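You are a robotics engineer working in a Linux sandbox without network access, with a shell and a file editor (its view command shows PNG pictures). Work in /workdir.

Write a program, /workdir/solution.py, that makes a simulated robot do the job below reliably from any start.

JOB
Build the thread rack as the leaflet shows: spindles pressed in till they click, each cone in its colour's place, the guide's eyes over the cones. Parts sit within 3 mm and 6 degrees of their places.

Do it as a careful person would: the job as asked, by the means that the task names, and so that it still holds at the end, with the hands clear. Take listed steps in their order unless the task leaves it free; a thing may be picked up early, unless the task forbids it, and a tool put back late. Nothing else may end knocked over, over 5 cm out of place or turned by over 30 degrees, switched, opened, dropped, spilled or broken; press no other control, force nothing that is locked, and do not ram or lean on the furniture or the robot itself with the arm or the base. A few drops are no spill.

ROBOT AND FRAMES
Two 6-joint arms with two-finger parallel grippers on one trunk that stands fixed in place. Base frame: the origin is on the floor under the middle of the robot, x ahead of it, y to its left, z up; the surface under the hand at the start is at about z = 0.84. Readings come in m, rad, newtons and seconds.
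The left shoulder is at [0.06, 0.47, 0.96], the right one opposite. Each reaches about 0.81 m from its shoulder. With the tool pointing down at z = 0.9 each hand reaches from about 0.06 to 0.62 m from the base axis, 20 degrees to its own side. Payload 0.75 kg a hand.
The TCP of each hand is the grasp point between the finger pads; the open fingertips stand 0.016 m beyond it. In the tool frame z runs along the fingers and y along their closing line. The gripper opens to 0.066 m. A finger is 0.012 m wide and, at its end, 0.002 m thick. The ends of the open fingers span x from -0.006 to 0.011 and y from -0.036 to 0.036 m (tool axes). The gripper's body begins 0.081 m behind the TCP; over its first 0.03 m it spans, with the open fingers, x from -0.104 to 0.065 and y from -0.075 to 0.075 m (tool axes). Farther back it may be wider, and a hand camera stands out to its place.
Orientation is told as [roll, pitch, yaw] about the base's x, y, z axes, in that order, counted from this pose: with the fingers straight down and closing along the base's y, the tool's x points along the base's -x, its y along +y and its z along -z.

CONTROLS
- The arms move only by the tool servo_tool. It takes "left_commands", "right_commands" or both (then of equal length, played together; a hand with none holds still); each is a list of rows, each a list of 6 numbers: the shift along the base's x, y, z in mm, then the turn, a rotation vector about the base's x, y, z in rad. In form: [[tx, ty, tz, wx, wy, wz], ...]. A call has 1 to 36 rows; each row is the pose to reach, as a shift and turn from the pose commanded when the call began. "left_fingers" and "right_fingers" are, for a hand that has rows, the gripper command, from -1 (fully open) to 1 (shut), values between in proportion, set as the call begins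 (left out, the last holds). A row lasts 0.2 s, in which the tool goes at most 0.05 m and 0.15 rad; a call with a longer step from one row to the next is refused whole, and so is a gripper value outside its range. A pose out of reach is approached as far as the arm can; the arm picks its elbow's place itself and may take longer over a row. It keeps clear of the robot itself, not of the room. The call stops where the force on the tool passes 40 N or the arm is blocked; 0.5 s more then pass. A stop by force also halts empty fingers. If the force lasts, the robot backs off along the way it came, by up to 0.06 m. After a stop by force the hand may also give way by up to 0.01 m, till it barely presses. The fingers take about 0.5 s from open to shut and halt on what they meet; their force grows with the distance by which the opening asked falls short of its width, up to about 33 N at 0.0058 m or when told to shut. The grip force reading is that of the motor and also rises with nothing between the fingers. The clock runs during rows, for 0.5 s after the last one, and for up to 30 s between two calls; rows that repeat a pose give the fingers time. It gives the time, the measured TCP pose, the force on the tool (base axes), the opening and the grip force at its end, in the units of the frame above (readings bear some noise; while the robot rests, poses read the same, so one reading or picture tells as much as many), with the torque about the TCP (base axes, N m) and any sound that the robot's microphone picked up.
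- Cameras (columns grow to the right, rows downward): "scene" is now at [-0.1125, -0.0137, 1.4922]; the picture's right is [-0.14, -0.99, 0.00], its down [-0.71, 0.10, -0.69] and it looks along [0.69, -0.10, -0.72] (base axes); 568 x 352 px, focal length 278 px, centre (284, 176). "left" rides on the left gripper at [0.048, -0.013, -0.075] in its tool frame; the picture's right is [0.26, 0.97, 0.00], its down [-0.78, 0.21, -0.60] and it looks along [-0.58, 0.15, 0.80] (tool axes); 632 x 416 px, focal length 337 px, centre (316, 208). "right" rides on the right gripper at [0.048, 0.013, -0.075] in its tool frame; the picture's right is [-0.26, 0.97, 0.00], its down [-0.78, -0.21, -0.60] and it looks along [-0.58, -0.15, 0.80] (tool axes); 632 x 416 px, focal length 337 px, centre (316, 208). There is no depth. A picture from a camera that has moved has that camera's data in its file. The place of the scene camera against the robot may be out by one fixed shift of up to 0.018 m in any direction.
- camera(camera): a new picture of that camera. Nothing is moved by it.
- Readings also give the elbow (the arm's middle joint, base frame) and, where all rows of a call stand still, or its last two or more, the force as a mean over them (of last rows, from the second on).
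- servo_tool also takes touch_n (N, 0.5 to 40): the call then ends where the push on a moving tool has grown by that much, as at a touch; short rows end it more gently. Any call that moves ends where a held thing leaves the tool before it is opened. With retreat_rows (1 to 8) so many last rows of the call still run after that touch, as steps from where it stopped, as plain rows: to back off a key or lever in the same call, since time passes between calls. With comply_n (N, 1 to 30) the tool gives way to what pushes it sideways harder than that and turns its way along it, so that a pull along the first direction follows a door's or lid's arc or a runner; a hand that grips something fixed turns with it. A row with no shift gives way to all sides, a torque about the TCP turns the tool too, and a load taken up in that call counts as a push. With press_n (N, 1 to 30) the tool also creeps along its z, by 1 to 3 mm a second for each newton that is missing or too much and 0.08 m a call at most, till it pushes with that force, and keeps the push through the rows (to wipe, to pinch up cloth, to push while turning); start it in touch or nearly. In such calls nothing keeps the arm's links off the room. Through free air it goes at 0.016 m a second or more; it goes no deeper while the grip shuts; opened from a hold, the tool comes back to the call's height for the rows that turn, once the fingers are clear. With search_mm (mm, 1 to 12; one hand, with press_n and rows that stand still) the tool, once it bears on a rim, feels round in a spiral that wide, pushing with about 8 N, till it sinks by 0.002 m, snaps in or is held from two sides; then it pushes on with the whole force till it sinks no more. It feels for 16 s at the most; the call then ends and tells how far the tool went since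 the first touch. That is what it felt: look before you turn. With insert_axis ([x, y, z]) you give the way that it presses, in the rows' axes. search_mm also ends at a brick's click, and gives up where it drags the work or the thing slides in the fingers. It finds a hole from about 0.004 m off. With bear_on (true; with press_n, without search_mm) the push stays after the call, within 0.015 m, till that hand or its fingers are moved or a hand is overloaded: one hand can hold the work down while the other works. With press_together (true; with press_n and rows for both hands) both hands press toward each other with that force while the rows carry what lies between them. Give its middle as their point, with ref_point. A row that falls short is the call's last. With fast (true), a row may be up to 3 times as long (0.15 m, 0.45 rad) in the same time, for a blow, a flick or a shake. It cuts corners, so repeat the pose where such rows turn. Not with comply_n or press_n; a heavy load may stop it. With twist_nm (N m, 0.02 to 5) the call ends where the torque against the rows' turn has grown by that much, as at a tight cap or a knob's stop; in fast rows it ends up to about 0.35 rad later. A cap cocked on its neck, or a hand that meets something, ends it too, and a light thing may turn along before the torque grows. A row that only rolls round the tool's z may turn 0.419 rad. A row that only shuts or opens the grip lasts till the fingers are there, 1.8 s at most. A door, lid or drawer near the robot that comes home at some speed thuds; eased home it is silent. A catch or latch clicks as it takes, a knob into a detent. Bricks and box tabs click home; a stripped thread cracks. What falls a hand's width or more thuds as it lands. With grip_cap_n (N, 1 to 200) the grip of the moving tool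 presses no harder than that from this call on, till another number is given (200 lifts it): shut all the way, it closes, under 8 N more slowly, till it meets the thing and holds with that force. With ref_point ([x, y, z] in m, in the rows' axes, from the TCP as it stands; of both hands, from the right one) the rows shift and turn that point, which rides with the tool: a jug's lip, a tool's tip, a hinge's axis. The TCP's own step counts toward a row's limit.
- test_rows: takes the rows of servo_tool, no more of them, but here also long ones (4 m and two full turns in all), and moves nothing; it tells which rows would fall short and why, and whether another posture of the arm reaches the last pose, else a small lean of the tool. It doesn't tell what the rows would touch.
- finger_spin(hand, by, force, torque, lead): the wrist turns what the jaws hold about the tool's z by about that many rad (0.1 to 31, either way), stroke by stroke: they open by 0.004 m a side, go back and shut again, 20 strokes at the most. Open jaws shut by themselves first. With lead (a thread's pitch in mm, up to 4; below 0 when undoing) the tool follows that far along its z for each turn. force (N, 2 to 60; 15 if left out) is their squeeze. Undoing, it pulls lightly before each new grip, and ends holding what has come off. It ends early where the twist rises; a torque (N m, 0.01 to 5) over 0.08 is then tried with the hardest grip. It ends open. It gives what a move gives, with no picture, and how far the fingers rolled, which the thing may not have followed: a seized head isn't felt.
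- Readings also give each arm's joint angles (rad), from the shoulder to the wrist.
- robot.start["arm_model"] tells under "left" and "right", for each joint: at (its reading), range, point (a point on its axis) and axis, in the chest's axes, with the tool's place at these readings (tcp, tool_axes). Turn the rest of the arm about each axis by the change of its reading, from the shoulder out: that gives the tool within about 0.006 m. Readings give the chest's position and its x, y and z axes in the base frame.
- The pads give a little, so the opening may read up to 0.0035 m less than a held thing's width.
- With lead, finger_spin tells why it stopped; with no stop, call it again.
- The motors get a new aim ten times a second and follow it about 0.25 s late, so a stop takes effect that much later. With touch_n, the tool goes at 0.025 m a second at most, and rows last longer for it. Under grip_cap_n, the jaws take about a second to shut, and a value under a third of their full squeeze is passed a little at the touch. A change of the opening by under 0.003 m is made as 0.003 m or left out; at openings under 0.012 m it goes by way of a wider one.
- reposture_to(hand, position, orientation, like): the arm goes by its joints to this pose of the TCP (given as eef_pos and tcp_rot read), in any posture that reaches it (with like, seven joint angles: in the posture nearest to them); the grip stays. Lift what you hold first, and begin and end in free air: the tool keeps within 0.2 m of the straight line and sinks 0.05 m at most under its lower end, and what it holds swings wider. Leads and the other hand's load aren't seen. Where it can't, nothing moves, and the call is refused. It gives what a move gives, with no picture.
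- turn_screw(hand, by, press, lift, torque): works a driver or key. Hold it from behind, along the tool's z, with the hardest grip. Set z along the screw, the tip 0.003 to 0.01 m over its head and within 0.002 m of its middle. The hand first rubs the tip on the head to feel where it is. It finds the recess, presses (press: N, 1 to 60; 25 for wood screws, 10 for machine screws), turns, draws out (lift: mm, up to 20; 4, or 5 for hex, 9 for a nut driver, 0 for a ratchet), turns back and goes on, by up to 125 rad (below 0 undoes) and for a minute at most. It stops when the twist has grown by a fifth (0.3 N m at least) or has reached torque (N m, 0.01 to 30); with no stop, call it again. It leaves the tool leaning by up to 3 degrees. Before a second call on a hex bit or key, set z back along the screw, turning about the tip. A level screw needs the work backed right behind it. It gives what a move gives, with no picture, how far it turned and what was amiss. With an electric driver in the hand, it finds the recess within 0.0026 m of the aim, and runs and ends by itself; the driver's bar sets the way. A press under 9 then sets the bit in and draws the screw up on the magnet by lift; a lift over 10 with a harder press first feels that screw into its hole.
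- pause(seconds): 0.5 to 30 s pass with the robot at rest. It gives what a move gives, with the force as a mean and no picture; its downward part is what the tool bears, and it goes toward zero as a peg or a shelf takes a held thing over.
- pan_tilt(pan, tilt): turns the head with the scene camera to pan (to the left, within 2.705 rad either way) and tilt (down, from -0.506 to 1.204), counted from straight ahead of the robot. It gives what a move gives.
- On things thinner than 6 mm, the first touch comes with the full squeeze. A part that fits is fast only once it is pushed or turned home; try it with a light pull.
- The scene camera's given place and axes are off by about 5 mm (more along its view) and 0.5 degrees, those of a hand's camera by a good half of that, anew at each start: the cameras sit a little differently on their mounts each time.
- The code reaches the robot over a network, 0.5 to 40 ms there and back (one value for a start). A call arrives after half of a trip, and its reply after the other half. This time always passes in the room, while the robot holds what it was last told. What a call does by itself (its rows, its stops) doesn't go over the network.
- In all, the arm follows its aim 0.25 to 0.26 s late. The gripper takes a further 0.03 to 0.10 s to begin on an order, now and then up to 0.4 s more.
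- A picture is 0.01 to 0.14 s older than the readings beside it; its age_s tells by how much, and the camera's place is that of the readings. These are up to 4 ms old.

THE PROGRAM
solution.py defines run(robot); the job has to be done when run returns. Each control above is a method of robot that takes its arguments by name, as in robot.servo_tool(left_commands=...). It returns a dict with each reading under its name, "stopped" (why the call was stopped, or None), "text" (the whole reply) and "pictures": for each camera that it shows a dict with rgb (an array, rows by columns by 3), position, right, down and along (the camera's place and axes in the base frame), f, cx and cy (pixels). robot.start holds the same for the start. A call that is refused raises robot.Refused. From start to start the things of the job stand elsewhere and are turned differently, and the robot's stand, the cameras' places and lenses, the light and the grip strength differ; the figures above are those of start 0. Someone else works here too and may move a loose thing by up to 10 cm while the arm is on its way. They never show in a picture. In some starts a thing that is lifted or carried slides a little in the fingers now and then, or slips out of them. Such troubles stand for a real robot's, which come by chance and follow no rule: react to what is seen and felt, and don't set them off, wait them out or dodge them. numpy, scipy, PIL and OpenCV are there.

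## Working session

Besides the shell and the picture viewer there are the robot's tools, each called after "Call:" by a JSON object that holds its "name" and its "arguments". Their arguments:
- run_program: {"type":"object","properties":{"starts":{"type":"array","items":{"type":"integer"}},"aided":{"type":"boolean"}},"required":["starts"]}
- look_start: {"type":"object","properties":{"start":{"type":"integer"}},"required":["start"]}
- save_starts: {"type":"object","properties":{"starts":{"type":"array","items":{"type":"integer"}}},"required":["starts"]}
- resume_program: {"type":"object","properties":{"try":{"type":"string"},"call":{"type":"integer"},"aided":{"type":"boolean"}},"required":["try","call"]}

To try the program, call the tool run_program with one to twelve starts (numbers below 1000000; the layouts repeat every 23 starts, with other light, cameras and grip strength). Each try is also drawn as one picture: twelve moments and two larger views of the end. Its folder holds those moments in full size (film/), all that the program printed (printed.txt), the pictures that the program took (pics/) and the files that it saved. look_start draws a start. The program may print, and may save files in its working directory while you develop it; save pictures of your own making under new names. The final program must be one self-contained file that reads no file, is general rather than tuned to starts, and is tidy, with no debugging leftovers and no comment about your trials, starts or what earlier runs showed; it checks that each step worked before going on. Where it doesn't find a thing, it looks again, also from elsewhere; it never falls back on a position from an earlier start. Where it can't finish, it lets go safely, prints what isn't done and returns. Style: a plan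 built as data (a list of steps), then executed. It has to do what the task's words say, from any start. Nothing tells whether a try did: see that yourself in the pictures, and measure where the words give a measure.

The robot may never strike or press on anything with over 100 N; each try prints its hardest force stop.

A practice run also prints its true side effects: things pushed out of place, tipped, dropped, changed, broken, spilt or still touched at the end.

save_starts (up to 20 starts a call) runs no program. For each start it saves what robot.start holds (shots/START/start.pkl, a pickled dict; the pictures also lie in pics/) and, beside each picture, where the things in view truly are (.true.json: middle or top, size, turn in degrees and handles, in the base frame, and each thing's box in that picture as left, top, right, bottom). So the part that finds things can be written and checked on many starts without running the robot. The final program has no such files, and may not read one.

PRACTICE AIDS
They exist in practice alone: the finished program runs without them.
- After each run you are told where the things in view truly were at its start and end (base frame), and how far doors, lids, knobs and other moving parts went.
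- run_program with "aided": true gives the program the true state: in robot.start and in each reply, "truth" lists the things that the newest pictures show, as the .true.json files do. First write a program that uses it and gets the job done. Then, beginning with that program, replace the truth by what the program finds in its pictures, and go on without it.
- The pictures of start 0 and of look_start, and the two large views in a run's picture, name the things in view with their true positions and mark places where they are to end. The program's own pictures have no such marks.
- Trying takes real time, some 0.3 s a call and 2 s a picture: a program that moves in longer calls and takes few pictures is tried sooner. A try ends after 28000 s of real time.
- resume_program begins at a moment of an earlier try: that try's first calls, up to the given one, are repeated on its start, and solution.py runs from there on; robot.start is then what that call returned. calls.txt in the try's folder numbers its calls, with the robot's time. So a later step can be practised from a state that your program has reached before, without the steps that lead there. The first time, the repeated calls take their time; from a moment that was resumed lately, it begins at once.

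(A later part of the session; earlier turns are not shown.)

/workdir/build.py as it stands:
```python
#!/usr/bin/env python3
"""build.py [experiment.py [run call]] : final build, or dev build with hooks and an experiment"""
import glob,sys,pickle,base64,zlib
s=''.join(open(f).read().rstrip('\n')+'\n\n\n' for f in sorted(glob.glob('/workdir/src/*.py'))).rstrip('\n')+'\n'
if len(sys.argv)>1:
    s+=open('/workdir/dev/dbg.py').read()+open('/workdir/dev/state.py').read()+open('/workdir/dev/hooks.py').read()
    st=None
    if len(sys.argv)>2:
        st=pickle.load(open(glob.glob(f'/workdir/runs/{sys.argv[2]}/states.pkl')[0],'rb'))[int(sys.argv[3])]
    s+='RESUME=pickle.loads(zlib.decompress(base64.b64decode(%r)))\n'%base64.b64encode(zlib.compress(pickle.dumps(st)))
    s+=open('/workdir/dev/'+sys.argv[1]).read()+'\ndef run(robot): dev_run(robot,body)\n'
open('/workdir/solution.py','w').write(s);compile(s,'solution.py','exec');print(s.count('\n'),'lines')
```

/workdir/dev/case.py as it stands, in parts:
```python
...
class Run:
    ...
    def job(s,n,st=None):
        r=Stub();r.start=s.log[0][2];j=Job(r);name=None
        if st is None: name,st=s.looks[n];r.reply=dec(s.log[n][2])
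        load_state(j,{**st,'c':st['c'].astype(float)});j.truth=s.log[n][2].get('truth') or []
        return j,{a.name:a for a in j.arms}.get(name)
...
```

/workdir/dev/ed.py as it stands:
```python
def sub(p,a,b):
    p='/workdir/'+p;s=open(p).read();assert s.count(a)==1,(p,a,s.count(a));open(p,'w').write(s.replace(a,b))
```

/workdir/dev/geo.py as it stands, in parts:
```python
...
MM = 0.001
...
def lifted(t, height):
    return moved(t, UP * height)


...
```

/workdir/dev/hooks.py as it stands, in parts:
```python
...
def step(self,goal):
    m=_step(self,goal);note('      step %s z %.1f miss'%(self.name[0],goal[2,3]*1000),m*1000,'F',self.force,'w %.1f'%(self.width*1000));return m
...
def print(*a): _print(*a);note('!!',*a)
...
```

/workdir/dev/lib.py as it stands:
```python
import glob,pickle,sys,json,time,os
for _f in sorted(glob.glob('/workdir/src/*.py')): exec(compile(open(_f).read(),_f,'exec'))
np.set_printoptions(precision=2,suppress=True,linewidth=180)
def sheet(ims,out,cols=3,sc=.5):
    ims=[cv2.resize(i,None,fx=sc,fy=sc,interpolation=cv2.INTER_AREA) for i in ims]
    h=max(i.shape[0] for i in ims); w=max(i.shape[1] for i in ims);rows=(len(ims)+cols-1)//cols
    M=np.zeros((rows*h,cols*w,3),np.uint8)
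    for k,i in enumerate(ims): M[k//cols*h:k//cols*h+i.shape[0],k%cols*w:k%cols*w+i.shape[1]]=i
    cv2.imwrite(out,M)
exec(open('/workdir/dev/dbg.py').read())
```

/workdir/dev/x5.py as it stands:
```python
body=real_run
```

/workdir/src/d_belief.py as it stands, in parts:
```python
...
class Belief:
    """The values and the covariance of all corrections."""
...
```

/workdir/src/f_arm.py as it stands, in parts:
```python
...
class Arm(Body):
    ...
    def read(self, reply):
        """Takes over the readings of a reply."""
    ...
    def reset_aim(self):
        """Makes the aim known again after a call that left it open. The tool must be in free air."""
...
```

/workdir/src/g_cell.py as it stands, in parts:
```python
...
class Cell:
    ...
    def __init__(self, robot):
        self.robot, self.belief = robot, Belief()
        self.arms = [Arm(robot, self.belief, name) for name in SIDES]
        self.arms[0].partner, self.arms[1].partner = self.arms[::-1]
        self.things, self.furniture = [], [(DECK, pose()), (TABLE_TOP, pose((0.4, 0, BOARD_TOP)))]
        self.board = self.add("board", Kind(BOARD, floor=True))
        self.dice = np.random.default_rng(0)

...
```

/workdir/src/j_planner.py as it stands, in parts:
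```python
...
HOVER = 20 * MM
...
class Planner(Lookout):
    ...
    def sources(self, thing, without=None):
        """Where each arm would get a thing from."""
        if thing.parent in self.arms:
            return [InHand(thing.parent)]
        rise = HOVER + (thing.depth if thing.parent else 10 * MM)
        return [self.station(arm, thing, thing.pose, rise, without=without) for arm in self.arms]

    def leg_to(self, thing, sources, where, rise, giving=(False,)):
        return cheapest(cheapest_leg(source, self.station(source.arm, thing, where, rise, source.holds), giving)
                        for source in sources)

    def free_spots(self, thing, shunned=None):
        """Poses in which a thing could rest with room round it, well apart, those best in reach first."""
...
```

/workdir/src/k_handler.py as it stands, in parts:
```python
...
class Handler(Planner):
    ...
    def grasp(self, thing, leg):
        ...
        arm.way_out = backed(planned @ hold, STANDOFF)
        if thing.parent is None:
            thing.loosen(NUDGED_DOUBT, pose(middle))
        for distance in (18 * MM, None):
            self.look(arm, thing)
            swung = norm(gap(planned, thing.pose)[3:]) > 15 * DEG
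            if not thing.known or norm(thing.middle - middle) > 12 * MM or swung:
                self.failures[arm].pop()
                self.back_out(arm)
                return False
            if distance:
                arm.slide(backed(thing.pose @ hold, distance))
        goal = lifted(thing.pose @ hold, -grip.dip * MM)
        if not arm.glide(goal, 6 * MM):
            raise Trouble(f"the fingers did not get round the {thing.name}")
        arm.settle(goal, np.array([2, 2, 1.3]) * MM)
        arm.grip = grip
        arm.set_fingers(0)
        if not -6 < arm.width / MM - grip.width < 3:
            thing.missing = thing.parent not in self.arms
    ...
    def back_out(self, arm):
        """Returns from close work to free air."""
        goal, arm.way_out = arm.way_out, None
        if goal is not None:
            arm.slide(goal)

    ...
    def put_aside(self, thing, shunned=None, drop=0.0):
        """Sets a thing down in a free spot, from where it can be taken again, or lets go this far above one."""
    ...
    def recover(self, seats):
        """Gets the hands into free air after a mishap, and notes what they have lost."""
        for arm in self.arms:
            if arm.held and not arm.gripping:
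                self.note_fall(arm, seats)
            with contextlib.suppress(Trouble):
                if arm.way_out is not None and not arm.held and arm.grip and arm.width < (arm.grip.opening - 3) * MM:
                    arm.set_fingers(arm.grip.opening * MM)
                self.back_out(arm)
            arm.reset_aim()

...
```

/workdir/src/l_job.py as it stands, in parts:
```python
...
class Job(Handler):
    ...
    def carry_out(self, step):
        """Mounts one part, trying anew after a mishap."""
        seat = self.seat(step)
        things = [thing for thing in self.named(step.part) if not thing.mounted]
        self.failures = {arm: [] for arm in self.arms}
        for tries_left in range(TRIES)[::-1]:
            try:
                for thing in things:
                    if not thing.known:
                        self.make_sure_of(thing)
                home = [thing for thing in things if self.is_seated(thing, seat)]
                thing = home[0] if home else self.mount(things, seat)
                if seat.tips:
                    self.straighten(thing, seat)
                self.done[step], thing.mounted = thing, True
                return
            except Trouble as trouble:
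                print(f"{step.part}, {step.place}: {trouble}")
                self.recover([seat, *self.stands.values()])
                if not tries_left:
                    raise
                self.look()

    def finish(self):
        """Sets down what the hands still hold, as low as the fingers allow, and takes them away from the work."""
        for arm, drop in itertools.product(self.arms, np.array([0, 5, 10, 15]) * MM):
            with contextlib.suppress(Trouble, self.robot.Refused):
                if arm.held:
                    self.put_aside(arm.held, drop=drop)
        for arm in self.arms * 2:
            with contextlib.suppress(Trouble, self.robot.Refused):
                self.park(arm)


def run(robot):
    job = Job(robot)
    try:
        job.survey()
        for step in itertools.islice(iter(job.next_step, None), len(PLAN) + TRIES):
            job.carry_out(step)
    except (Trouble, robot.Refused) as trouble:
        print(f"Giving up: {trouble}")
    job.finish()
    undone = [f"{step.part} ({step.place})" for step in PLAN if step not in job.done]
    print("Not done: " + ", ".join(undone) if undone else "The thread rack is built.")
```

```bash
cd /workdir && grep -v "^      step" runs/042_start123/detail.txt | sed -E 's/ (boa|red|yel|blu|hol|gui|fin|pad)[0-9]+\/[0-9]+(\[[^]]*\])?//g' | sed -n 8,40p | cut -c1-170
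cat > /tmp/t1.py <<'EOF'
exec(open('/workdir/dev/case.py').read())
R=Run('042_start123')
ns=[n for n in R.looks if R.job(n)[0].arms[1].held][:1]
for n in ns:
    j,arm=R.job(n);t=arm.held
    src=j.sources(t);t0=time.time()
    spots=j.free_spots(t)
    for drop in (0,5,10,15,20,30):
        legs=[j.leg_to(t,src,lifted(s,drop*MM),HOVER,(False,True)) for s in spots]
        print(n,drop,len(legs),sum(l.cost<np.inf for l in legs),sum(np.isfinite(l.target.bounds).any() for l in legs),time.time()-t0)
EOF
python3 /tmp/t1.py
```

```text
  > plan_legs #21 6.5s spindle R45/36(1.3)
#28 look right 0.9s bas99/23[-6 2 0] spi79/109[-7 1 0] 
#30 look right 1.8s bas92/12[-6 2 0] spi75/107[-7 1 0] 
  > grasp #37 53.3s True spindle w 8.5 F 33
#41 look right 1.5s bas93/29[-6 2 0] spi71/108[-7 1 1] spi81/25[-7 2 0] 
  > plan_legs #41 0.0s spindle R44/36(0.5)
fetched Step(part='spindle', place='right')
   #43 servo_tool {} stopped in row 10 (right hand): the held thing left the tool; the commanded pose is now the measured one
!! spindle held after finish: [None, 'spindle']
#48 look head 1.5s bas96/166 spi79/34[-7 2 0] spi88/29[-7 3 0] mas88/103[-8 2 0] 
  > plan_legs #48 1.0s mast L70/90(1.2)+R75/170(1.5)
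#52 look left 2.7s bas94/21[-6 3 0] spi93/42[-8 3 0] spi81/15[-8 4 0] mas95/86[-9 4 0] 
#54 look left 1.1s bas94/34[-6 3 0] spi85/54[-8 3 0] spi79/27[-8 4 0] mas90/92[-9 4 0] 
  > grasp #58 41.5s True mast w 11.1 F 33
#63 look left 1.1s bas98/75[-6 3 0] spi79/54[-8 3 0] spi80/97[-8 4 0] mas87/116[-9 4 1] 
  > plan_legs #63 0.5s mast L69/90(0.7)+R75/170(1.5)
#65 look left 3.1s mas85/118[-8 4 0] 
#69 look right 3.3s bas91/39[-7 4 0] spi37/130 spi67/26[-8 5 0] mas68/170[-7 3 0] 
#71 look right 2.6s bas85/38[-7 4 0] spi23/114 mas67/173[-8 3 0] 
  > grasp #78 53.3s True mast w 11.1 F 34
#81 look right 2.1s spi33/89 spi77/53[-8 5 0] mas91/94[-8 3 1] 
  > hand_over #81 78.9s 
  > plan_legs #81 2.5s mast R73/170(inf)
!! Traceback (most recent call last):
  File "solution.py", line 2534, in dev_run
    try: body(L)
         ~~~~^^^
  File "solution.py", line 2588, in body
    job.fetch(job.named(step.part),job.seat(step))
    ~~~~~~~~~^^^^^^^^^^^^^^^^^^^^^^^^^^^^^^^^^^^^^
  File "solution.py", line 2151, in fetch
    self.clear_the_way(thing, seat)
    ~~~~~~~~~~~~~~~~~~^^^^^^^^^^^^^
41 0 97 1 46 2.326291084289551
41 5 97 13 46 4.0413243770599365
41 10 97 27 46 5.688053131103516
41 15 97 29 46 7.298949241638184
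41 20 97 32 46 8.93740963935852
41 30 97 35 46 10.67580270767212
```

```bash
cd /workdir && cat > /tmp/e5.py <<'EOF'
exec(open('/workdir/dev/ed.py').read())
sub('src/g_cell.py','''        self.robot, self.belief = robot, Belief()
''','''        self.robot, self.belief, self.mishaps = robot, Belief(), (Trouble, robot.Refused)
''')
sub('src/k_handler.py','''            with contextlib.suppress(Trouble):
                if arm.way_out is not None and not arm.held''','''            with contextlib.suppress(*self.mishaps):
                if arm.way_out is not None and not arm.held''')
sub('src/k_handler.py','''                self.back_out(arm)
            arm.reset_aim()
''','''                self.back_out(arm)
            with contextlib.suppress(*self.mishaps):
                arm.reset_aim()
''')
sub('src/l_job.py','''            except Trouble as trouble:
                print(f"{step.part}, {step.place}: {trouble}")''','''            except self.mishaps as trouble:
                print(f"{step.part}, {step.place}: {trouble}")''')
sub('src/l_job.py','''            with contextlib.suppress(Trouble, self.robot.Refused):
                if arm.held:
                    self.put_aside(arm.held, drop=drop)
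        for arm in self.arms * 2:
            with contextlib.suppress(Trouble, self.robot.Refused):
''','''            try:
                if arm.held:
                    self.put_aside(arm.held, drop=drop)
            except self.mishaps:
                self.recover(self.stands.values())
        for arm in self.arms * 2:
            with contextlib.suppress(*self.mishaps):
''')
sub('src/l_job.py','''    except (Trouble, robot.Refused) as trouble:''','''    except job.mishaps as trouble:''')
EOF
python3 /tmp/e5.py; grep -n "Refused\|mishaps" src/*.py; ./build.py x5.py
```

```text
src/g_cell.py:79:        self.robot, self.belief, self.mishaps = robot, Belief(), (Trouble, robot.Refused)
src/k_handler.py:290:            with contextlib.suppress(*self.mishaps):
src/k_handler.py:294:            with contextlib.suppress(*self.mishaps):
src/l_job.py:115:            except self.mishaps as trouble:
src/l_job.py:128:            except self.mishaps:
src/l_job.py:131:            with contextlib.suppress(*self.mishaps):
src/l_job.py:141:    except job.mishaps as trouble:
2590 lines
```

Call:
{"name": "run_program", "arguments": {"starts": [123,128,132,133,134,135,136,137,138,139,140,141], "aided": true}}

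```text
start 123: the program ran to its end; ended at 1899 s after 857 calls; force stops 0; side effects: none; picture: runs/043_start123/film.png
truly, at the start (base frame, m): cone pad middle [0.4, 0.246, 0.855], turned -156.0 degrees; cone holder middle [0.494, -0.251, 0.869], turned -162.0 degrees; cone pad middle [0.591, 0.358, 0.844], turned -147.0 degrees; cone holder middle [0.371, -0.174, 0.869], turned 19.0 degrees; cone pad middle [0.662, 0.222, 0.855], turned 132.0 degrees; cone holder middle [0.623, -0.211, 0.869], turned -29.0 degrees; cone of thread middle [0.605, -0.32, 0.904], turned -90.0 degrees; cone of thread middle [0.383, -0.321, 0.904], turned -107.0 degrees; cone of thread middle [0.406, -0.48, 0.862], turned -157.0 degrees; square mast middle [0.56, 0.285, 0.951], turned -90.0 degrees; thread guide middle [0.424, -0.04, 0.862], turned -90.0 degrees; spindle middle [0.415, 0.14, 0.896], turned -90.0 degrees; spindle middle [0.51, 0.14, 0.896], turned -90.0 degrees; spindle middle [0.605, 0.14, 0.896], turned -90.0 degrees; thread kit board middle [0.51, -0.04, 0.86], turned -90.0 degrees; thread rack base middle [0.575, -0.04, 0.873], turned -90.0 degrees
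truly, at the end (base frame, m): cone pad middle [0.553, -0.124, 0.873], turned -98.0 degrees; cone pad middle [0.553, 0.046, 0.873], turned -85.0 degrees; cone pad middle [0.553, -0.039, 0.873], turned 175.0 degrees; cone of thread middle [0.555, 0.044, 0.931], turned -17.0 degrees; cone of thread middle [0.553, -0.039, 0.931], turned -16.0 degrees; cone of thread middle [0.553, -0.126, 0.931], turned -76.0 degrees; square mast middle [0.617, -0.04, 0.969], turned 179.0 degrees; thread guide middle [0.586, -0.04, 1.06], turned -91.0 degrees
pad, middle: the left arm has no free way
The thread rack is built.
calls 858 pics 207 t 1899.3 real 6315

start 128: the program ran to its end; ended at 1855 s after 847 calls; force stops 0; side effects: none; picture: runs/043_start128/film.png
truly, at the start (base frame, m): cone pad middle [0.368, 0.303, 0.844], turned -176.0 degrees; cone holder middle [0.335, -0.305, 0.869], turned -70.0 degrees; cone pad middle [0.358, 0.211, 0.855], turned -168.0 degrees; cone holder middle [0.402, -0.252, 0.869], turned 25.0 degrees; cone pad middle [0.51, 0.099, 0.855], turned -142.0 degrees; cone holder middle [0.578, -0.341, 0.869], turned 171.0 degrees; cone of thread middle [0.555, -0.42, 0.904], turned -90.0 degrees; cone of thread middle [0.354, -0.587, 0.862], turned 180.0 degrees; cone of thread middle [0.324, -0.397, 0.904], turned -165.0 degrees; square mast middle [0.51, 0.185, 0.951], turned -90.0 degrees; thread guide middle [0.363, -0.111, 0.862], turned -104.0 degrees; spindle middle [0.365, 0.04, 0.896], turned -90.0 degrees; spindle middle [0.46, 0.04, 0.896], turned -90.0 degrees; spindle middle [0.555, 0.04, 0.896], turned -90.0 degrees; thread kit board middle [0.46, -0.14, 0.86], turned -90.0 degrees; thread rack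 base middle [0.525, -0.14, 0.873], turned -90.0 degrees
truly, at the end (base frame, m): cone pad middle [0.504, -0.14, 0.873], turned 5.0 degrees; cone pad middle [0.503, -0.056, 0.873], turned -99.0 degrees; cone pad middle [0.503, -0.224, 0.873], turned -121.0 degrees; cone of thread middle [0.503, -0.056, 0.931], turned 169.0 degrees; cone of thread middle [0.503, -0.14, 0.931], turned -36.0 degrees; cone of thread middle [0.503, -0.224, 0.931], turned 176.0 degrees; square mast middle [0.567, -0.14, 0.969], turned 0.0 degrees; thread guide middle [0.536, -0.14, 1.06], turned -90.0 degrees
The thread rack is built.
calls 848 pics 199 t 1855.0 real 5879

start 132: the program ran to its end; ended at 1743 s after 894 calls; force stops 0; side effects: none; picture: runs/043_start132/film.png
truly, at the start (base frame, m): cone pad middle [0.583, 0.124, 0.855], turned -10.0 degrees; cone holder middle [0.515, -0.303, 0.869], turned -97.0 degrees; cone pad middle [0.582, 0.222, 0.855], turned 163.0 degrees; cone holder middle [0.356, -0.311, 0.869], turned -166.0 degrees; cone pad middle [0.441, 0.244, 0.85], turned -16.0 degrees; cone holder middle [0.586, -0.311, 0.869], turned -62.0 degrees; cone of thread middle [0.555, -0.42, 0.904], turned -90.0 degrees; cone of thread middle [0.449, -0.583, 0.863], turned -1.0 degrees; cone of thread middle [0.411, -0.425, 0.904], turned -42.0 degrees; square mast middle [0.51, 0.185, 0.951], turned -90.0 degrees; thread guide middle [0.374, -0.14, 0.862], turned -90.0 degrees; spindle middle [0.365, 0.04, 0.896], turned -90.0 degrees; spindle middle [0.46, 0.04, 0.896], turned -90.0 degrees; spindle middle [0.555, 0.04, 0.896], turned -90.0 degrees; thread kit board middle [0.46, -0.14, 0.86], turned -90.0 degrees; thread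 rack base middle [0.525, -0.14, 0.873], turned -90.0 degrees
truly, at the end (base frame, m): cone pad middle [0.504, -0.055, 0.873], turned -83.0 degrees; cone pad middle [0.504, -0.14, 0.873], turned -105.0 degrees; cone pad middle [0.504, -0.225, 0.873], turned 65.0 degrees; cone of thread middle [0.503, -0.055, 0.931], turned 168.0 degrees; cone of thread middle [0.503, -0.14, 0.931], turned 153.0 degrees; cone of thread middle [0.503, -0.225, 0.931], turned 176.0 degrees; square mast middle [0.567, -0.14, 0.969], turned 0.0 degrees; thread guide middle [0.536, -0.14, 1.06], turned -90.0 degrees
The thread rack is built.
calls 895 pics 209 t 1743.0 real 5358

start 133: the program ran to its end; ended at 1643 s after 825 calls; force stops 0; side effects: none; picture: runs/043_start133/film.png
truly, at the start (base frame, m): cone pad middle [0.327, 0.207, 0.855], turned -97.0 degrees; cone holder middle [0.319, -0.236, 0.869], turned -2.0 degrees; cone pad middle [0.409, 0.267, 0.855], turned -28.0 degrees; cone holder middle [0.42, -0.27, 0.869], turned -104.0 degrees; cone pad middle [0.594, 0.167, 0.855], turned 69.0 degrees; cone holder middle [0.58, -0.273, 0.869], turned -168.0 degrees; cone of thread middle [0.555, -0.37, 0.904], turned -90.0 degrees; cone of thread middle [0.379, -0.428, 0.904], turned -123.0 degrees; cone of thread middle [0.342, -0.344, 0.904], turned -88.0 degrees; square mast middle [0.51, 0.235, 0.951], turned -90.0 degrees; thread guide middle [0.374, -0.09, 0.862], turned -90.0 degrees; spindle middle [0.365, 0.09, 0.896], turned -90.0 degrees; spindle middle [0.46, 0.09, 0.896], turned -90.0 degrees; spindle middle [0.555, 0.09, 0.896], turned -90.0 degrees; thread kit board middle [0.46, -0.09, 0.86], turned -90.0 degrees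; thread rack base middle [0.525, -0.09, 0.873], turned -90.0 degrees
truly, at the end (base frame, m): cone pad middle [0.503, -0.175, 0.873], turned -96.0 degrees; cone pad middle [0.504, -0.09, 0.873], turned -77.0 degrees; cone pad middle [0.503, -0.005, 0.873], turned -41.0 degrees; cone of thread middle [0.502, -0.005, 0.931], turned -177.0 degrees; cone of thread middle [0.504, -0.09, 0.931], turned -135.0 degrees; cone of thread middle [0.503, -0.175, 0.931], turned -110.0 degrees; square mast middle [0.567, -0.09, 0.969], turned 0.0 degrees; thread guide middle [0.536, -0.089, 1.061], turned -90.0 degrees
The thread rack is built.
calls 826 pics 200 t 1643.4 real 5547

start 134: the program ran to its end; ended at 1779 s after 786 calls; force stops 0; side effects: none; picture: runs/043_start134/film.png
truly, at the start (base frame, m): cone pad middle [0.355, 0.218, 0.844], turned 163.0 degrees; cone holder middle [0.371, -0.348, 0.869], turned 180.0 degrees; cone pad middle [0.591, 0.123, 0.855], turned 172.0 degrees; cone holder middle [0.46, -0.38, 0.869], turned -90.0 degrees; cone pad middle [0.498, 0.214, 0.844], turned -144.0 degrees; cone holder middle [0.525, -0.367, 0.869], turned 129.0 degrees; cone of thread middle [0.555, -0.47, 0.904], turned -90.0 degrees; cone of thread middle [0.365, -0.47, 0.904], turned -90.0 degrees; cone of thread middle [0.351, -0.546, 0.904], turned -82.0 degrees; square mast middle [0.51, 0.135, 0.951], turned -90.0 degrees; thread guide middle [0.374, -0.19, 0.862], turned -90.0 degrees; spindle middle [0.365, -0.01, 0.896], turned -90.0 degrees; spindle middle [0.46, -0.01, 0.896], turned -90.0 degrees; spindle middle [0.555, -0.01, 0.896], turned -90.0 degrees; thread kit board middle [0.46, -0.19, 0.86], turned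 -90.0 degrees; thread rack base middle [0.525, -0.19, 0.873], turned -90.0 degrees
truly, at the end (base frame, m): cone pad middle [0.503, -0.275, 0.873], turned -156.0 degrees; cone pad middle [0.502, -0.104, 0.873], turned -148.0 degrees; cone pad middle [0.502, -0.189, 0.873], turned 85.0 degrees; cone of thread middle [0.502, -0.105, 0.931], turned 156.0 degrees; cone of thread middle [0.502, -0.189, 0.931], turned 120.0 degrees; cone of thread middle [0.503, -0.274, 0.931], turned -75.0 degrees; square mast middle [0.567, -0.189, 0.969], turned 0.0 degrees; thread guide middle [0.536, -0.189, 1.06], turned -90.0 degrees
The thread rack is built.
calls 787 pics 191 t 1778.8 real 5808

start 135: the program ran to its end; ended at 2091 s after 977 calls; force stops 0; side effects: none; picture: runs/043_start135/film.png
truly, at the start (base frame, m): cone pad middle [0.577, 0.374, 0.844], turned 68.0 degrees; cone holder middle [0.414, -0.201, 0.869], turned 55.0 degrees; cone pad middle [0.362, 0.254, 0.855], turned -3.0 degrees; cone holder middle [0.511, -0.24, 0.869], turned -62.0 degrees; cone pad middle [0.612, 0.257, 0.855], turned 99.0 degrees; cone holder middle [0.65, -0.228, 0.869], turned 93.0 degrees; cone of thread middle [0.605, -0.32, 0.904], turned -90.0 degrees; cone of thread middle [0.388, -0.286, 0.904], turned 20.0 degrees; cone of thread middle [0.407, -0.492, 0.862], turned -158.0 degrees; square mast middle [0.56, 0.285, 0.951], turned -90.0 degrees; thread guide middle [0.424, -0.04, 0.862], turned -90.0 degrees; spindle middle [0.415, 0.14, 0.896], turned -90.0 degrees; spindle middle [0.51, 0.14, 0.896], turned -90.0 degrees; spindle middle [0.605, 0.14, 0.896], turned -90.0 degrees; thread kit board middle [0.51, -0.04, 0.86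], turned -90.0 degrees; thread rack base middle [0.575, -0.04, 0.873], turned -90.0 degrees
truly, at the end (base frame, m): cone pad middle [0.553, -0.039, 0.873], turned 116.0 degrees; cone pad middle [0.554, -0.125, 0.873], turned 19.0 degrees; cone pad middle [0.552, 0.046, 0.873], turned 116.0 degrees; cone of thread middle [0.554, 0.044, 0.931], turned -157.0 degrees; cone of thread middle [0.552, -0.041, 0.931], turned -30.0 degrees; cone of thread middle [0.553, -0.125, 0.931], turned -76.0 degrees; square mast middle [0.617, -0.039, 0.969], turned -90.0 degrees; thread guide middle [0.586, -0.04, 1.06], turned -90.0 degrees
red cone, left: the right arm was stopped: stopped in row 4 (right hand): the held thing left the tool; the commanded pose is now the measured one
guide, socket: the right arm was stopped: stopped in row 1 (right hand): the held thing left the tool; the commanded pose is now the measured one
The thread rack is built.
calls 978 pics 226 t 2091.2 real 6653

start 136: the program ran to its end; ended at 2000 s after 873 calls; force stops 0; side effects: none; picture: runs/043_start136/film.png
truly, at the start (base frame, m): cone pad middle [0.488, 0.175, 0.855], turned 90.0 degrees; cone holder middle [0.341, -0.276, 0.869], turned -53.0 degrees; cone pad middle [0.322, 0.238, 0.855], turned -169.0 degrees; cone holder middle [0.436, -0.292, 0.869], turned 32.0 degrees; cone pad middle [0.459, 0.298, 0.844], turned 73.0 degrees; cone holder middle [0.56, -0.26, 0.869], turned -99.0 degrees; cone of thread middle [0.555, -0.37, 0.904], turned -90.0 degrees; cone of thread middle [0.346, -0.354, 0.904], turned 85.0 degrees; cone of thread middle [0.357, -0.531, 0.862], turned -177.0 degrees; square mast middle [0.51, 0.235, 0.951], turned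 -90.0 degrees; thread guide middle [0.374, -0.09, 0.862], turned -90.0 degrees; spindle middle [0.365, 0.09, 0.896], turned -90.0 degrees; spindle middle [0.46, 0.09, 0.896], turned -90.0 degrees; spindle middle [0.555, 0.09, 0.896], turned -90.0 degrees; thread kit board middle [0.46, -0.09, 0.86], turned -90.0 degrees; thread rack base middle [0.525, -0.09, 0.873], turned -90.0 degrees
truly, at the end (base frame, m): cone pad middle [0.502, -0.005, 0.873], turned 10.0 degrees; cone pad middle [0.503, -0.175, 0.873], turned -39.0 degrees; cone pad middle [0.503, -0.09, 0.873], turned -16.0 degrees; cone of thread middle [0.503, -0.006, 0.931], turned 174.0 degrees; cone of thread middle [0.503, -0.09, 0.931], turned -88.0 degrees; cone of thread middle [0.503, -0.176, 0.931], turned -26.0 degrees; square mast middle [0.567, -0.09, 0.969], turned -90.0 degrees; thread guide middle [0.536, -0.09, 1.06], turned -90.0 degrees
The thread rack is built.
calls 874 pics 203 t 1999.7 real 6506

start 137: the program ran to its end; ended at 1889 s after 813 calls; force stops 0; side effects: none; picture: runs/043_start137/film.png
truly, at the start (base frame, m): cone pad middle [0.333, 0.228, 0.855], turned 51.0 degrees; cone holder middle [0.386, -0.25, 0.869], turned 9.0 degrees; cone pad middle [0.444, 0.241, 0.855], turned -173.0 degrees; cone holder middle [0.46, -0.28, 0.869], turned -90.0 degrees; cone pad middle [0.605, 0.258, 0.855], turned -123.0 degrees; cone holder middle [0.606, -0.305, 0.869], turned -12.0 degrees; cone of thread middle [0.555, -0.37, 0.904], turned -90.0 degrees; cone of thread middle [0.345, -0.536, 0.862], turned 169.0 degrees; cone of thread middle [0.343, -0.354, 0.904], turned -83.0 degrees; square mast middle [0.51, 0.235, 0.951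], turned -90.0 degrees; thread guide middle [0.374, -0.09, 0.862], turned -90.0 degrees; spindle middle [0.365, 0.09, 0.896], turned -90.0 degrees; spindle middle [0.46, 0.09, 0.896], turned -90.0 degrees; spindle middle [0.555, 0.09, 0.896], turned -90.0 degrees; thread kit board middle [0.46, -0.09, 0.86], turned -90.0 degrees; thread rack base middle [0.525, -0.09, 0.873], turned -90.0 degrees
truly, at the end (base frame, m): cone pad middle [0.504, -0.175, 0.873], turned -179.0 degrees; cone pad middle [0.503, -0.004, 0.873], turned 130.0 degrees; cone pad middle [0.504, -0.09, 0.873], turned 100.0 degrees; cone of thread middle [0.504, -0.005, 0.931], turned 174.0 degrees; cone of thread middle [0.504, -0.091, 0.931], turned 55.0 degrees; cone of thread middle [0.504, -0.176, 0.931], turned -110.0 degrees; square mast middle [0.567, -0.09, 0.969], turned -90.0 degrees; thread guide middle [0.536, -0.091, 1.062], turned -90.0 degrees
The thread rack is built.
calls 814 pics 194 t 1888.8 real 6102

start 138: the program ran to its end; ended at 1780 s after 822 calls; force stops 0; side effects: none; picture: runs/043_start138/film.png
truly, at the start (base frame, m): cone pad middle [0.33, 0.235, 0.855], turned 109.0 degrees; cone holder middle [0.515, -0.251, 0.869], turned -86.0 degrees; cone pad middle [0.39, 0.335, 0.844], turned -67.0 degrees; cone holder middle [0.397, -0.29, 0.869], turned -49.0 degrees; cone pad middle [0.606, 0.165, 0.855], turned 38.0 degrees; cone holder middle [0.622, -0.303, 0.865], turned 106.0 degrees; cone of thread middle [0.555, -0.37, 0.904], turned -90.0 degrees; cone of thread middle [0.321, -0.546, 0.863], turned -173.0 degrees; cone of thread middle [0.46, -0.37, 0.904], turned -90.0 degrees; square mast middle [0.51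, 0.235, 0.951], turned -90.0 degrees; thread guide middle [0.374, -0.09, 0.862], turned -90.0 degrees; spindle middle [0.365, 0.09, 0.896], turned -90.0 degrees; spindle middle [0.46, 0.09, 0.896], turned -90.0 degrees; spindle middle [0.555, 0.09, 0.896], turned -90.0 degrees; thread kit board middle [0.46, -0.09, 0.86], turned -90.0 degrees; thread rack base middle [0.525, -0.09, 0.873], turned -90.0 degrees
truly, at the end (base frame, m): cone pad middle [0.503, -0.175, 0.873], turned -132.0 degrees; cone pad middle [0.502, -0.09, 0.873], turned -46.0 degrees; cone pad middle [0.503, -0.006, 0.873], turned -61.0 degrees; cone of thread middle [0.503, -0.005, 0.931], turned -176.0 degrees; cone of thread middle [0.503, -0.089, 0.931], turned 61.0 degrees; cone of thread middle [0.503, -0.174, 0.931], turned -97.0 degrees; square mast middle [0.567, -0.09, 0.969], turned 0.0 degrees; thread guide middle [0.536, -0.09, 1.06], turned -90.0 degrees
The thread rack is built.
calls 823 pics 196 t 1779.5 real 5677

start 139: the program ran to its end; ended at 1776 s after 832 calls; force stops 0; side effects: none; picture: runs/043_start139/film.png
truly, at the start (base frame, m): cone pad middle [0.382, 0.3, 0.855], turned 30.0 degrees; cone holder middle [0.463, -0.227, 0.869], turned 22.0 degrees; cone pad middle [0.574, 0.374, 0.844], turned -61.0 degrees; cone holder middle [0.289, -0.231, 0.863], turned -7.0 degrees; cone pad middle [0.469, 0.353, 0.844], turned 166.0 degrees; cone holder middle [0.393, -0.249, 0.869], turned 3.0 degrees; cone of thread middle [0.555, -0.32, 0.904], turned -90.0 degrees; cone of thread middle [0.377, -0.346, 0.904], turned 25.0 degrees; cone of thread middle [0.46, -0.32, 0.904], turned -90.0 degrees; square mast middle [0.51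, 0.285, 0.951], turned -90.0 degrees; thread guide middle [0.374, -0.04, 0.862], turned -90.0 degrees; spindle middle [0.365, 0.14, 0.896], turned -90.0 degrees; spindle middle [0.46, 0.14, 0.896], turned -90.0 degrees; spindle middle [0.555, 0.14, 0.896], turned -90.0 degrees; thread kit board middle [0.46, -0.04, 0.86], turned -90.0 degrees; thread rack base middle [0.525, -0.04, 0.873], turned -90.0 degrees
truly, at the end (base frame, m): cone pad middle [0.503, -0.124, 0.873], turned 20.0 degrees; cone pad middle [0.503, -0.04, 0.873], turned 5.0 degrees; cone pad middle [0.503, 0.046, 0.873], turned -80.0 degrees; cone of thread middle [0.503, 0.045, 0.931], turned -175.0 degrees; cone of thread middle [0.503, -0.04, 0.931], turned 24.0 degrees; cone of thread middle [0.503, -0.123, 0.931], turned -104.0 degrees; square mast middle [0.567, -0.039, 0.969], turned -90.0 degrees; thread guide middle [0.536, -0.04, 1.06], turned -90.0 degrees
The thread rack is built.
calls 833 pics 200 t 1775.8 real 5783

start 140: the program ran to its end; ended at 1363 s after 775 calls; force stops 0; side effects: none; picture: runs/043_start140/film.png
truly, at the start (base frame, m): cone pad middle [0.461, 0.111, 0.855], turned 117.0 degrees; cone holder middle [0.39, -0.353, 0.869], turned -2.0 degrees; cone pad middle [0.543, 0.266, 0.844], turned -25.0 degrees; cone holder middle [0.479, -0.3, 0.869], turned -10.0 degrees; cone pad middle [0.358, 0.156, 0.855], turned 153.0 degrees; cone holder middle [0.575, -0.33, 0.869], turned 134.0 degrees; cone of thread middle [0.605, -0.42, 0.904], turned -90.0 degrees; cone of thread middle [0.374, -0.459, 0.904], turned 167.0 degrees; cone of thread middle [0.51, -0.42, 0.904], turned -90.0 degrees; square mast middle [0.56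, 0.185, 0.951], turned -90.0 degrees; thread guide middle [0.424, -0.14, 0.862], turned -90.0 degrees; spindle middle [0.415, 0.04, 0.896], turned -90.0 degrees; spindle middle [0.51, 0.04, 0.896], turned -90.0 degrees; spindle middle [0.605, 0.04, 0.896], turned -90.0 degrees; thread kit board middle [0.51, -0.14, 0.86], turned -90.0 degrees; thread rack base middle [0.575, -0.14, 0.873], turned -90.0 degrees
truly, at the end (base frame, m): cone pad middle [0.553, -0.225, 0.873], turned 77.0 degrees; cone pad middle [0.554, -0.055, 0.873], turned 25.0 degrees; cone pad middle [0.553, -0.14, 0.873], turned 103.0 degrees; cone of thread middle [0.551, -0.056, 0.931], turned -103.0 degrees; cone of thread middle [0.552, -0.14, 0.931], turned 140.0 degrees; cone of thread middle [0.553, -0.224, 0.931], turned -92.0 degrees; square mast middle [0.617, -0.14, 0.969], turned -180.0 degrees; thread guide middle [0.586, -0.14, 1.06], turned -90.0 degrees
The thread rack is built.
calls 776 pics 188 t 1363.3 real 4434

start 141: the program ran to its end; ended at 1685 s after 812 calls; force stops 0; side effects: none; picture: runs/043_start141/film.png
truly, at the start (base frame, m): cone pad middle [0.355, 0.223, 0.854], turned 38.0 degrees; cone holder middle [0.412, -0.193, 0.869], turned -27.0 degrees; cone pad middle [0.5, 0.364, 0.844], turned 81.0 degrees; cone holder middle [0.51, -0.23, 0.869], turned -90.0 degrees; cone pad middle [0.537, 0.227, 0.855], turned 118.0 degrees; cone holder middle [0.601, -0.204, 0.869], turned 25.0 degrees; cone of thread middle [0.605, -0.32, 0.904], turned -90.0 degrees; cone of thread middle [0.387, -0.379, 0.904], turned -42.0 degrees; cone of thread middle [0.51, -0.32, 0.904], turned -90.0 degrees; square mast middle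 [0.56, 0.285, 0.951], turned -90.0 degrees; thread guide middle [0.424, -0.04, 0.862], turned -90.0 degrees; spindle middle [0.415, 0.14, 0.896], turned -90.0 degrees; spindle middle [0.51, 0.14, 0.896], turned -90.0 degrees; spindle middle [0.605, 0.14, 0.896], turned -90.0 degrees; thread kit board middle [0.51, -0.04, 0.86], turned -90.0 degrees; thread rack base middle [0.575, -0.04, 0.873], turned -90.0 degrees
truly, at the end (base frame, m): cone pad middle [0.559, -0.102, 0.873], turned 14.0 degrees; cone pad middle [0.553, -0.039, 0.873], turned 171.0 degrees; cone pad middle [0.553, 0.046, 0.873], turned -2.0 degrees; cone of thread middle [0.554, 0.046, 0.931], turned -157.0 degrees; cone of thread middle [0.554, -0.04, 0.931], turned 57.0 degrees; cone of thread middle [0.553, -0.128, 0.93], turned 171.0 degrees; square mast middle [0.618, -0.039, 0.969], turned 180.0 degrees; thread guide middle [0.586, -0.038, 1.06], turned -90.0 degrees
The thread rack is built.
calls 813 pics 199 t 1684.8 real 7558
```

```bash
cd /workdir; grep -n "^== \|!!" runs/043_start141/detail.txt | cut -c1-150; awk '/== call.*spindle left/{f=1} f{print} /== call.*pad middle/{exit}' runs/043_start141/detail.txt | sed -E 's/ (boa|red|yel|blu|hol|gui|fin|mas)[0-9]+\/[0-9]+(\[[^]]*\])?//g' | cut -c1-200 | head -120
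```

```text
7:== call 22 t=62 surveyed
74:== call 89 t=157 spindle right [ 0. -0.  0.]
114:== call 134 t=316 spindle middle [-0.  -0.   0.1]
157:== call 181 t=472 spindle left [0.  0.  0.1]
201:== call 229 t=575 pad right [ 0.3  0.3 -0.5]
273:== call 306 t=705 pad middle [-0.1 -0.3 -0.3]
321:== call 358 t=777 pad left [-0.1 -0.6 -0.2]
369:== call 407 t=853 holder left [ 0.3 -0.4 -0.3]
417:== call 455 t=963 holder middle [ 0.5 -0.1 -0.4]
464:== call 501 t=1077 holder right [ 0.1  0.1 -0.6]
512:== call 559 t=1186 red cone left [-0.1 -0.  -0. ]
563:== call 610 t=1315 yellow cone middle [-0.1 -1.4  0.3]
610:== call 658 t=1412 blue cone right [-1.1 -0.  -0.4]
666:== call 722 t=1513 mast socket [ 0.2 -0.1  0.9]
744:== call 809 t=1666 guide socket [0.3 0.2 2.2]
746:!! The thread rack is built.
747:!! calls 813 pics 199 t 1684.8 real 7558
== call 181 t=472 spindle left [0.  0.  0.1]
#182 look head 6.9s bas84/156[4 -4 0] pad93/59[5 -3 1] pad89/67[5 -3 0] pad79/51[5 -4 1] spi86/15[4 -4 0] spi89/33[5 -4 0] 
  > plan_legs #182 55.6s pad R45/5(7.4)*
#186 look right 3.0s pad91/78[5 -3 1] pad82/137[5 -3 0] pad85/117[5 -4 1] 
#188 look right 4.9s pad82/74[5 -3 1] pad73/135[5 -3 0] pad78/94[5 -4 1] 
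      step r z 875.3 miss [-0.8 -0.4 -1.6] F [ -4.7 -12.4   1.1] w 65.5
      step r z 872.3 miss [ 0.6  0.1 -1.4] F [ -4.8 -14.    1.4] w 65.5
      step r z 869.2 miss [ 1.5 -0.4 -1. ] F [ -5.4 -13.5   1.7] w 65.5
      step r z 866.2 miss [ 2.4 -1.2 -2.4] F [ -5.8 -14.9   3.1] w 65.5
      step r z 866.2 miss [ 0.7 -0.6 -2.6] F [ -3.8 -13.4   3. ] w 65.5
      step r z 866.2 miss [-0.  -0.3 -3. ] F [ -3.4 -12.1   1.2] w 65.5
      step r z 866.2 miss [-0.1 -0.3 -3.1] F [ -2.7 -10.5   1.9] w 65.5
  > grasp #196 46.3s True pad w 52.7 F 32
      step r z 871.2 miss [-1.1  0.  -0.7] F [ 0.8  1.6 -3.4] w 52.7
      step r z 876.2 miss [-0.1 -0.7 -2.5] F [ 2.5  5.2 -4.3] w 52.7
#200 look right 3.1s pad76/122[4 -4 1] pad78/81[5 -4 1] 
  > plan_legs #200 0.1s pad R45/5(0.6)*
  > watch #203 5.6s left
#204 look right 3.1s bas97/38[5 -4 0] pad67/122[5 -4 0] spi63/53[4 -4 0] 
#205 look left 9.3s bas95/300[4 -4 0] pad89/76[5 -4 0] spi60/18[4 -4 0] spi71/51[4 -4 0] spi81/46[5 -4 0] 
      step r z 982.5 miss [-1.1 -1.7 -0.1] F [0.4 1.  1.9] w 52.7
      step r z 979.1 miss [ 0.2 -0.1  2.4] F [1.9 1.7 2. ] w 52.7
      step r z 975.7 miss [0.7 0.1 1.8] F [2.6 2.7 1.8] w 52.7
      step r z 972.3 miss [ 0.2 -0.6 -1.9] F [1.2 1.  2.7] w 52.7
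#210 look right 4.7s bas92/93[4 -4 0] pad74/121[4 -4 0] spi73/25[4 -4 0] 
#211 look left 13.3s bas96/339[4 -4 0] pad84/75[4 -4 1] spi82/52[4 -4 0] spi82/50[5 -4 0] 
      step r z 970.6 miss [ 0.4 -0.4 -0.7] F [0.9 1.5 2.5] w 52.7
      step r z 968.7 miss [ 0.5 -0.9 -1.8] F [1.4 1.6 2.9] w 52.7
      step r z 966.8 miss [-0.1  0.3 -0.3] F [0.6 0.9 2. ] w 52.7
      step r z 964.4 miss [-0.2  0.9 -0.6] F [0.7 0.9 3. ] w 52.7
      step r z 962.1 miss [-0.1  0.4  0.4] F [2.2 0.3 1.6] w 52.7
      step r z 959.7 miss [-0.3  0.1 -1. ] F [1.1 0.9 4.6] w 52.7
      step r z 957.3 miss [-0.4 -0.  -3.3] F [-1.4  0.1  5.9] w 52.7
      step r z 955.0 miss [0.8 0.3 2.4] F [1.4 1.  3.3] w 52.7
      step r z 952.6 miss [1.2 0.3 2. ] F [-6.2 -5.2  0.4] w 52.6
      step r z 950.3 miss [0.7 0.2 2.7] F [-4.8 -4.1  1.6] w 52.6
#222 look right 5.9s bas84/193[4 -4 0] pad73/108[5 -5 0] spi70/61[4 -4 0] 
#223 look left 15.2s bas95/323[4 -4 0] pad83/63[4 -4 1] spi75/33[4 -4 0] spi73/49[4 -4 0] spi79/53[5 -4 0] 
  > enter #223 133.6s rel [-0.2 -0.6 58.6] tilt [-0.3 -0.2  0. ] sd [0.3 0.2 0.2]
      step r z 943.9 miss [-0.1 -0.5  0.6] F [-2.9 -0.5  2.9] w 52.7
      step r z 937.2 miss [-0.5 -0.6 -5.3] F [-4.6 -0.9  7.2] w 52.6
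#228 look left 2.2s bas95/370[4 -4 0] pad93/75[4 -5 0] spi78/56[4 -4 0] spi84/53[4 -4 0] spi81/46[4 -4 0] 
#229 look right 3.3s bas91/206[4 -4 0] pad98/17[4 -4 0] spi75/87[4 -4 0] spi63/60[4 -4 0] 
  > leave_in_seat #229 12.9s 
== call 229 t=575 pad right [ 0.3  0.3 -0.5]
#230 look head 3.1s bas86/161[4 -4 0] pad91/59[5 -3 1] pad91/16[4 -5 0] pad88/48[5 -4 1] spi83/31[4 -4 0] spi92/34[4 -4 0] 
  > plan_legs #230 16.1s pad L50/5(7.7)*
#234 look left 2.3s bas96/61[4 -4 0] pad86/134[5 -3 1] pad84/33[5 -4 0] pad95/69[5 -3 1] spi86/24[4 -4 0] spi71/28[4 -3 0] spi69/69[5 -3 0] 
#236 look left 1.9s bas83/55[4 -3 0] pad83/136[5 -3 1] pad83/26[5 -4 0] pad91/68[5 -3 1] spi82/24[4 -3 0] spi72/31[4 -3 0] spi79/72[5 -3 0] 
      step l z 867.7 miss [-1.3 -1.1 -0.7] F [2.1 0.3 2.2] w 65.5
      step l z 864.4 miss [-0.5  0.7 -0.4] F [ 3.5 -0.1  2.6] w 65.5
      step l z 861.0 miss [-0.1 -0.1  0.2] F [1.6 0.5 2. ] w 65.5
      step l z 857.7 miss [-0.2 -0.1 -0.6] F [-0.6  1.6  4.6] w 65.5
  > grasp #241 57.7s True pad w 51.8 F 32
      step l z 862.7 miss [-1.2 -0.9 -4.4] F [ 0.7  0.5 -3.7] w 51.8
      step l z 867.7 miss [-2.  -0.7 -2.8] F [ 5.5  0.6 -3.1] w 51.8
#245 look left 5.0s bas96/29[4 -3 0] pad85/118[6 -3 1] pad92/27[5 -4 0] spi84/27[4 -3 0] spi77/31[4 -3 0] spi68/55[5 -3 0] 
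  > plan_legs #245 0.1s pad L51/5(3.8)*
  > watch #251 29.1s right
#252 look left 1.2s bas89/105[4 -3 0] pad86/116[4 -3 0] spi68/33[4 -3 0] spi52/51[4 -3 0] 
#253 look right 5.9s bas88/365[4 -3 0] pad84/48[4 -3 0] pad88/109[5 -4 1] spi70/76[4 -3 0] spi73/93[4 -3 0] spi81/84[5 -3 0] 
      step l z 980.5 miss [-0.1 -0.4  4.5] F [ 10.3 -14.3   0.2] w 51.8
      step l z 977.0 miss [-1.1 -0.8 -3.2] F [-8.5 10.5 -2.1] w 51.8
      step l z 973.6 miss [-1.5 -0.  -5.7] F [ 0.1 -1.3  1. ] w 51.8
      step l z 970.1 miss [-0.1  0.8  0.5] F [ 1.1 -1.6  2.7] w 51.8
#258 look left 1.6s bas82/147[4 -3 0] pad82/117[5 -3 1] spi70/56[4 -3 0] spi70/38[4 -3 0] 
#259 look right 5.4s bas90/370[4 -3 0] pad86/42[5 -3 0] pad88/109[5 -4 1] spi75/77[4 -3 0] spi77/74[4 -3 0] spi80/58[5 -3 0] 
      step l z 968.4 miss [ 2.  -0.3 -3.5] F [ 10.2 -13.9  -1.1] w 51.8
      step l z 966.2 miss [ 1.7  0.2 -4.1] F [  8.1 -11.1   1.4] w 51.8
      step l z 966.2 miss [-0.1  1.2  4.4] F [-8.8 11.7 -1.2] w 51.8
      step l z 966.2 miss [-0.1  1.7  0.5] F [ 1.8 -3.5 -3.5] w 51.8
      step l z 966.2 miss [ 0.7  1.  -0.7] F [  8.3 -12.5  -0.4] w 51.8
      step l z 963.8 miss [-0.5 -0.8 -0.9] F [-2.2  2.7 -0.2] w 51.8
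      step l z 961.5 miss [-0.8 -0.3  0.4] F [ 1.  -1.   2.6] w 51.8
      step l z 959.1 miss [-1.1 -0.5 -1.2] F [ 1.  -0.8  3.2] w 51.8
      step l z 956.8 miss [-0.9  0.1 -2.2] F [-1.5  0.6  5.5] w 51.8
      step l z 954.4 miss [-1.3  0.3 -4.2] F [ 1.3 -2.8  8.6] w 51.7
      step l z 960.2 miss [ 0.3  0.4 -1.9] F [ 2.7 -4.6 -3.7] w 51.7
      step l z 966.1 miss [0.7 0.5 2.7] F [ 2.  -3.2 -3.5] w 51.7
      step l z 972.0 miss [ 0.7 -0.7  2.7] F [-2.3  2.6 -3. ] w 51.7
      step l z 977.8 miss [1.1 0.8 3. ] F [-7.9  8.5 -1.9] w 51.7
      step l z 983.7 miss [0.8 0.5 2.6] F [-7.9 10.6 -1.6] w 51.7
#275 look left 2.2s bas84/110[4 -3 0] pad74/121[5 -3 0] spi62/44[4 -3 0] spi63/55[4 -3 0] 
  > refit_held 0mm/1deg [4 -3 0] 00mm0.82
#276 look right 7.6s bas91/365[4 -3 0] pad92/42[5 -3 0] pad85/101[5 -4 1] spi73/69[4 -3 0] spi73/93[4 -3 0] spi81/82[5 -3 0] 
      step l z 980.1 miss [-0.4 -0.8 -6.4] F [  9.7 -13.1   0.6] w 51.7
      step l z 976.3 miss [-1.  -0.7 -6.8] F [  8.7 -11.9   1.6] w 51.7
      step l z 972.5 miss [-0.7 -0.8  0.1] F [ 10.1 -12.5  -0.1] w 51.7
      step l z 968.7 miss [-1.1 -0.6 -3.8] F [  8.7 -10.5   0.6] w 51.7
#281 look left 5.6s bas84/118[4 -3 0] pad61/122[6 -3 0] spi68/50[4 -3 0] spi73/60[4 -3 0] 
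  > refit_held 1mm/1deg [5 -3 0] 01mm0.79
#282 look right 9.1s bas91/369[4 -3 0] pad87/37[5 -3 0] pad89/101[5 -4 1] spi71/70[4 -3 0] spi78/91[4 -3 0] spi81/68[5 -3 0] 
      step l z 966.7 miss [1.  0.  0.6] F [ 6.4 -8.5  1.4] w 51.7
      step l z 964.4 miss [-0.5  0.5  3. ] F [0.2 1.8 2.3] w 51.7
      step l z 962.0 miss [-0.5 -0.2  4.8] F [ 2.8 -2.4  2.7] w 51.7
      step l z 959.7 miss [-0.5 -0.2  2.6] F [ 1.  -0.4  1.8] w 51.7
      step l z 957.3 miss [-0.1 -0.5  1.5] F [ 2.2 -3.2  2.1] w 51.7
      step l z 955.0 miss [-0.3 -0.4 -0.7] F [ 0.3 -0.1  2.5] w 51.7
      step l z 952.6 miss [ 0.1 -0.3 -0.1] F [ 1.1 -1.2  2.3] w 51.7
      step l z 950.3 miss [-0.4 -0.6 -0.9] F [0.1 0.7 2.4] w 51.7
      step l z 947.9 miss [-0.2 -0.1 -0.4] F [-0.2  0.7  2.2] w 51.7
#292 look left 1.7s bas81/168[4 -3 0] pad76/105[5 -3 0] spi75/49[4 -3 0] spi86/54[4 -3 0] 
#293 look right 15.1s bas89/279[4 -3 0] pad78/27[5 -3 0] pad85/101[5 -4 1] spi77/67[4 -3 0] spi79/46[4 -3 0] spi97/13[5 -3 0] 
  > enter #293 223.8s rel [-0.5 -0.2 61.4] tilt [-0.4  0.4  0. ] sd [0.5 0.2 0.2]
      step l z 941.3 miss [-0.6  0.4  0.5] F [ 0.6 -0.3  2.6] w 51.7
      step l z 934.6 miss [-0.9  0.3 -0.9] F [-0.6  2.2  1.8] w 51.7
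      step l z 927.9 miss [-0.3  0.2  1.4] F [-0.9  1.2  1.6] w 51.7
      step l z 921.3 miss [-0.4 -0.  -0.9] F [-1.  -0.7  3. ] w 51.7
      step l z 914.6 miss [-0.3  0.1  0.1] F [ 1.1 -0.5  2.8] w 51.7
      step l z 908.0 miss [-0.1  0.   2.9] F [-1.5  2.6  2.2] w 51.7
      step l z 901.3 miss [-0.6  0.1 -1.6] F [-1.3  1.7  2.9] w 51.7
      step l z 894.6 miss [-0.4 -0.2  1.7] F [1.3 0.  2.9] w 51.7
      step l z 888.0 miss [ 0.4 -0.5  1.5] F [ 2.3 -1.5  3. ] w 51.7
#305 look right 7.6s bas90/252[4 -3 0] pad94/83[6 -3 0] pad86/100[5 -3 1] spi77/70[4 -3 0] spi76/89[4 -3 0] 
#306 look left 10.2s bas82/215[4 -3 0] pad84/123[5 -3 1] pad75/104[5 -4 0] spi92/23[4 -3 0] spi77/87[4 -3 0] spi94/46[5 -3 0] 
  > leave_in_seat #306 31.5s 
== call 306 t=705 pad middle [-0.1 -0.3 -0.3]
```

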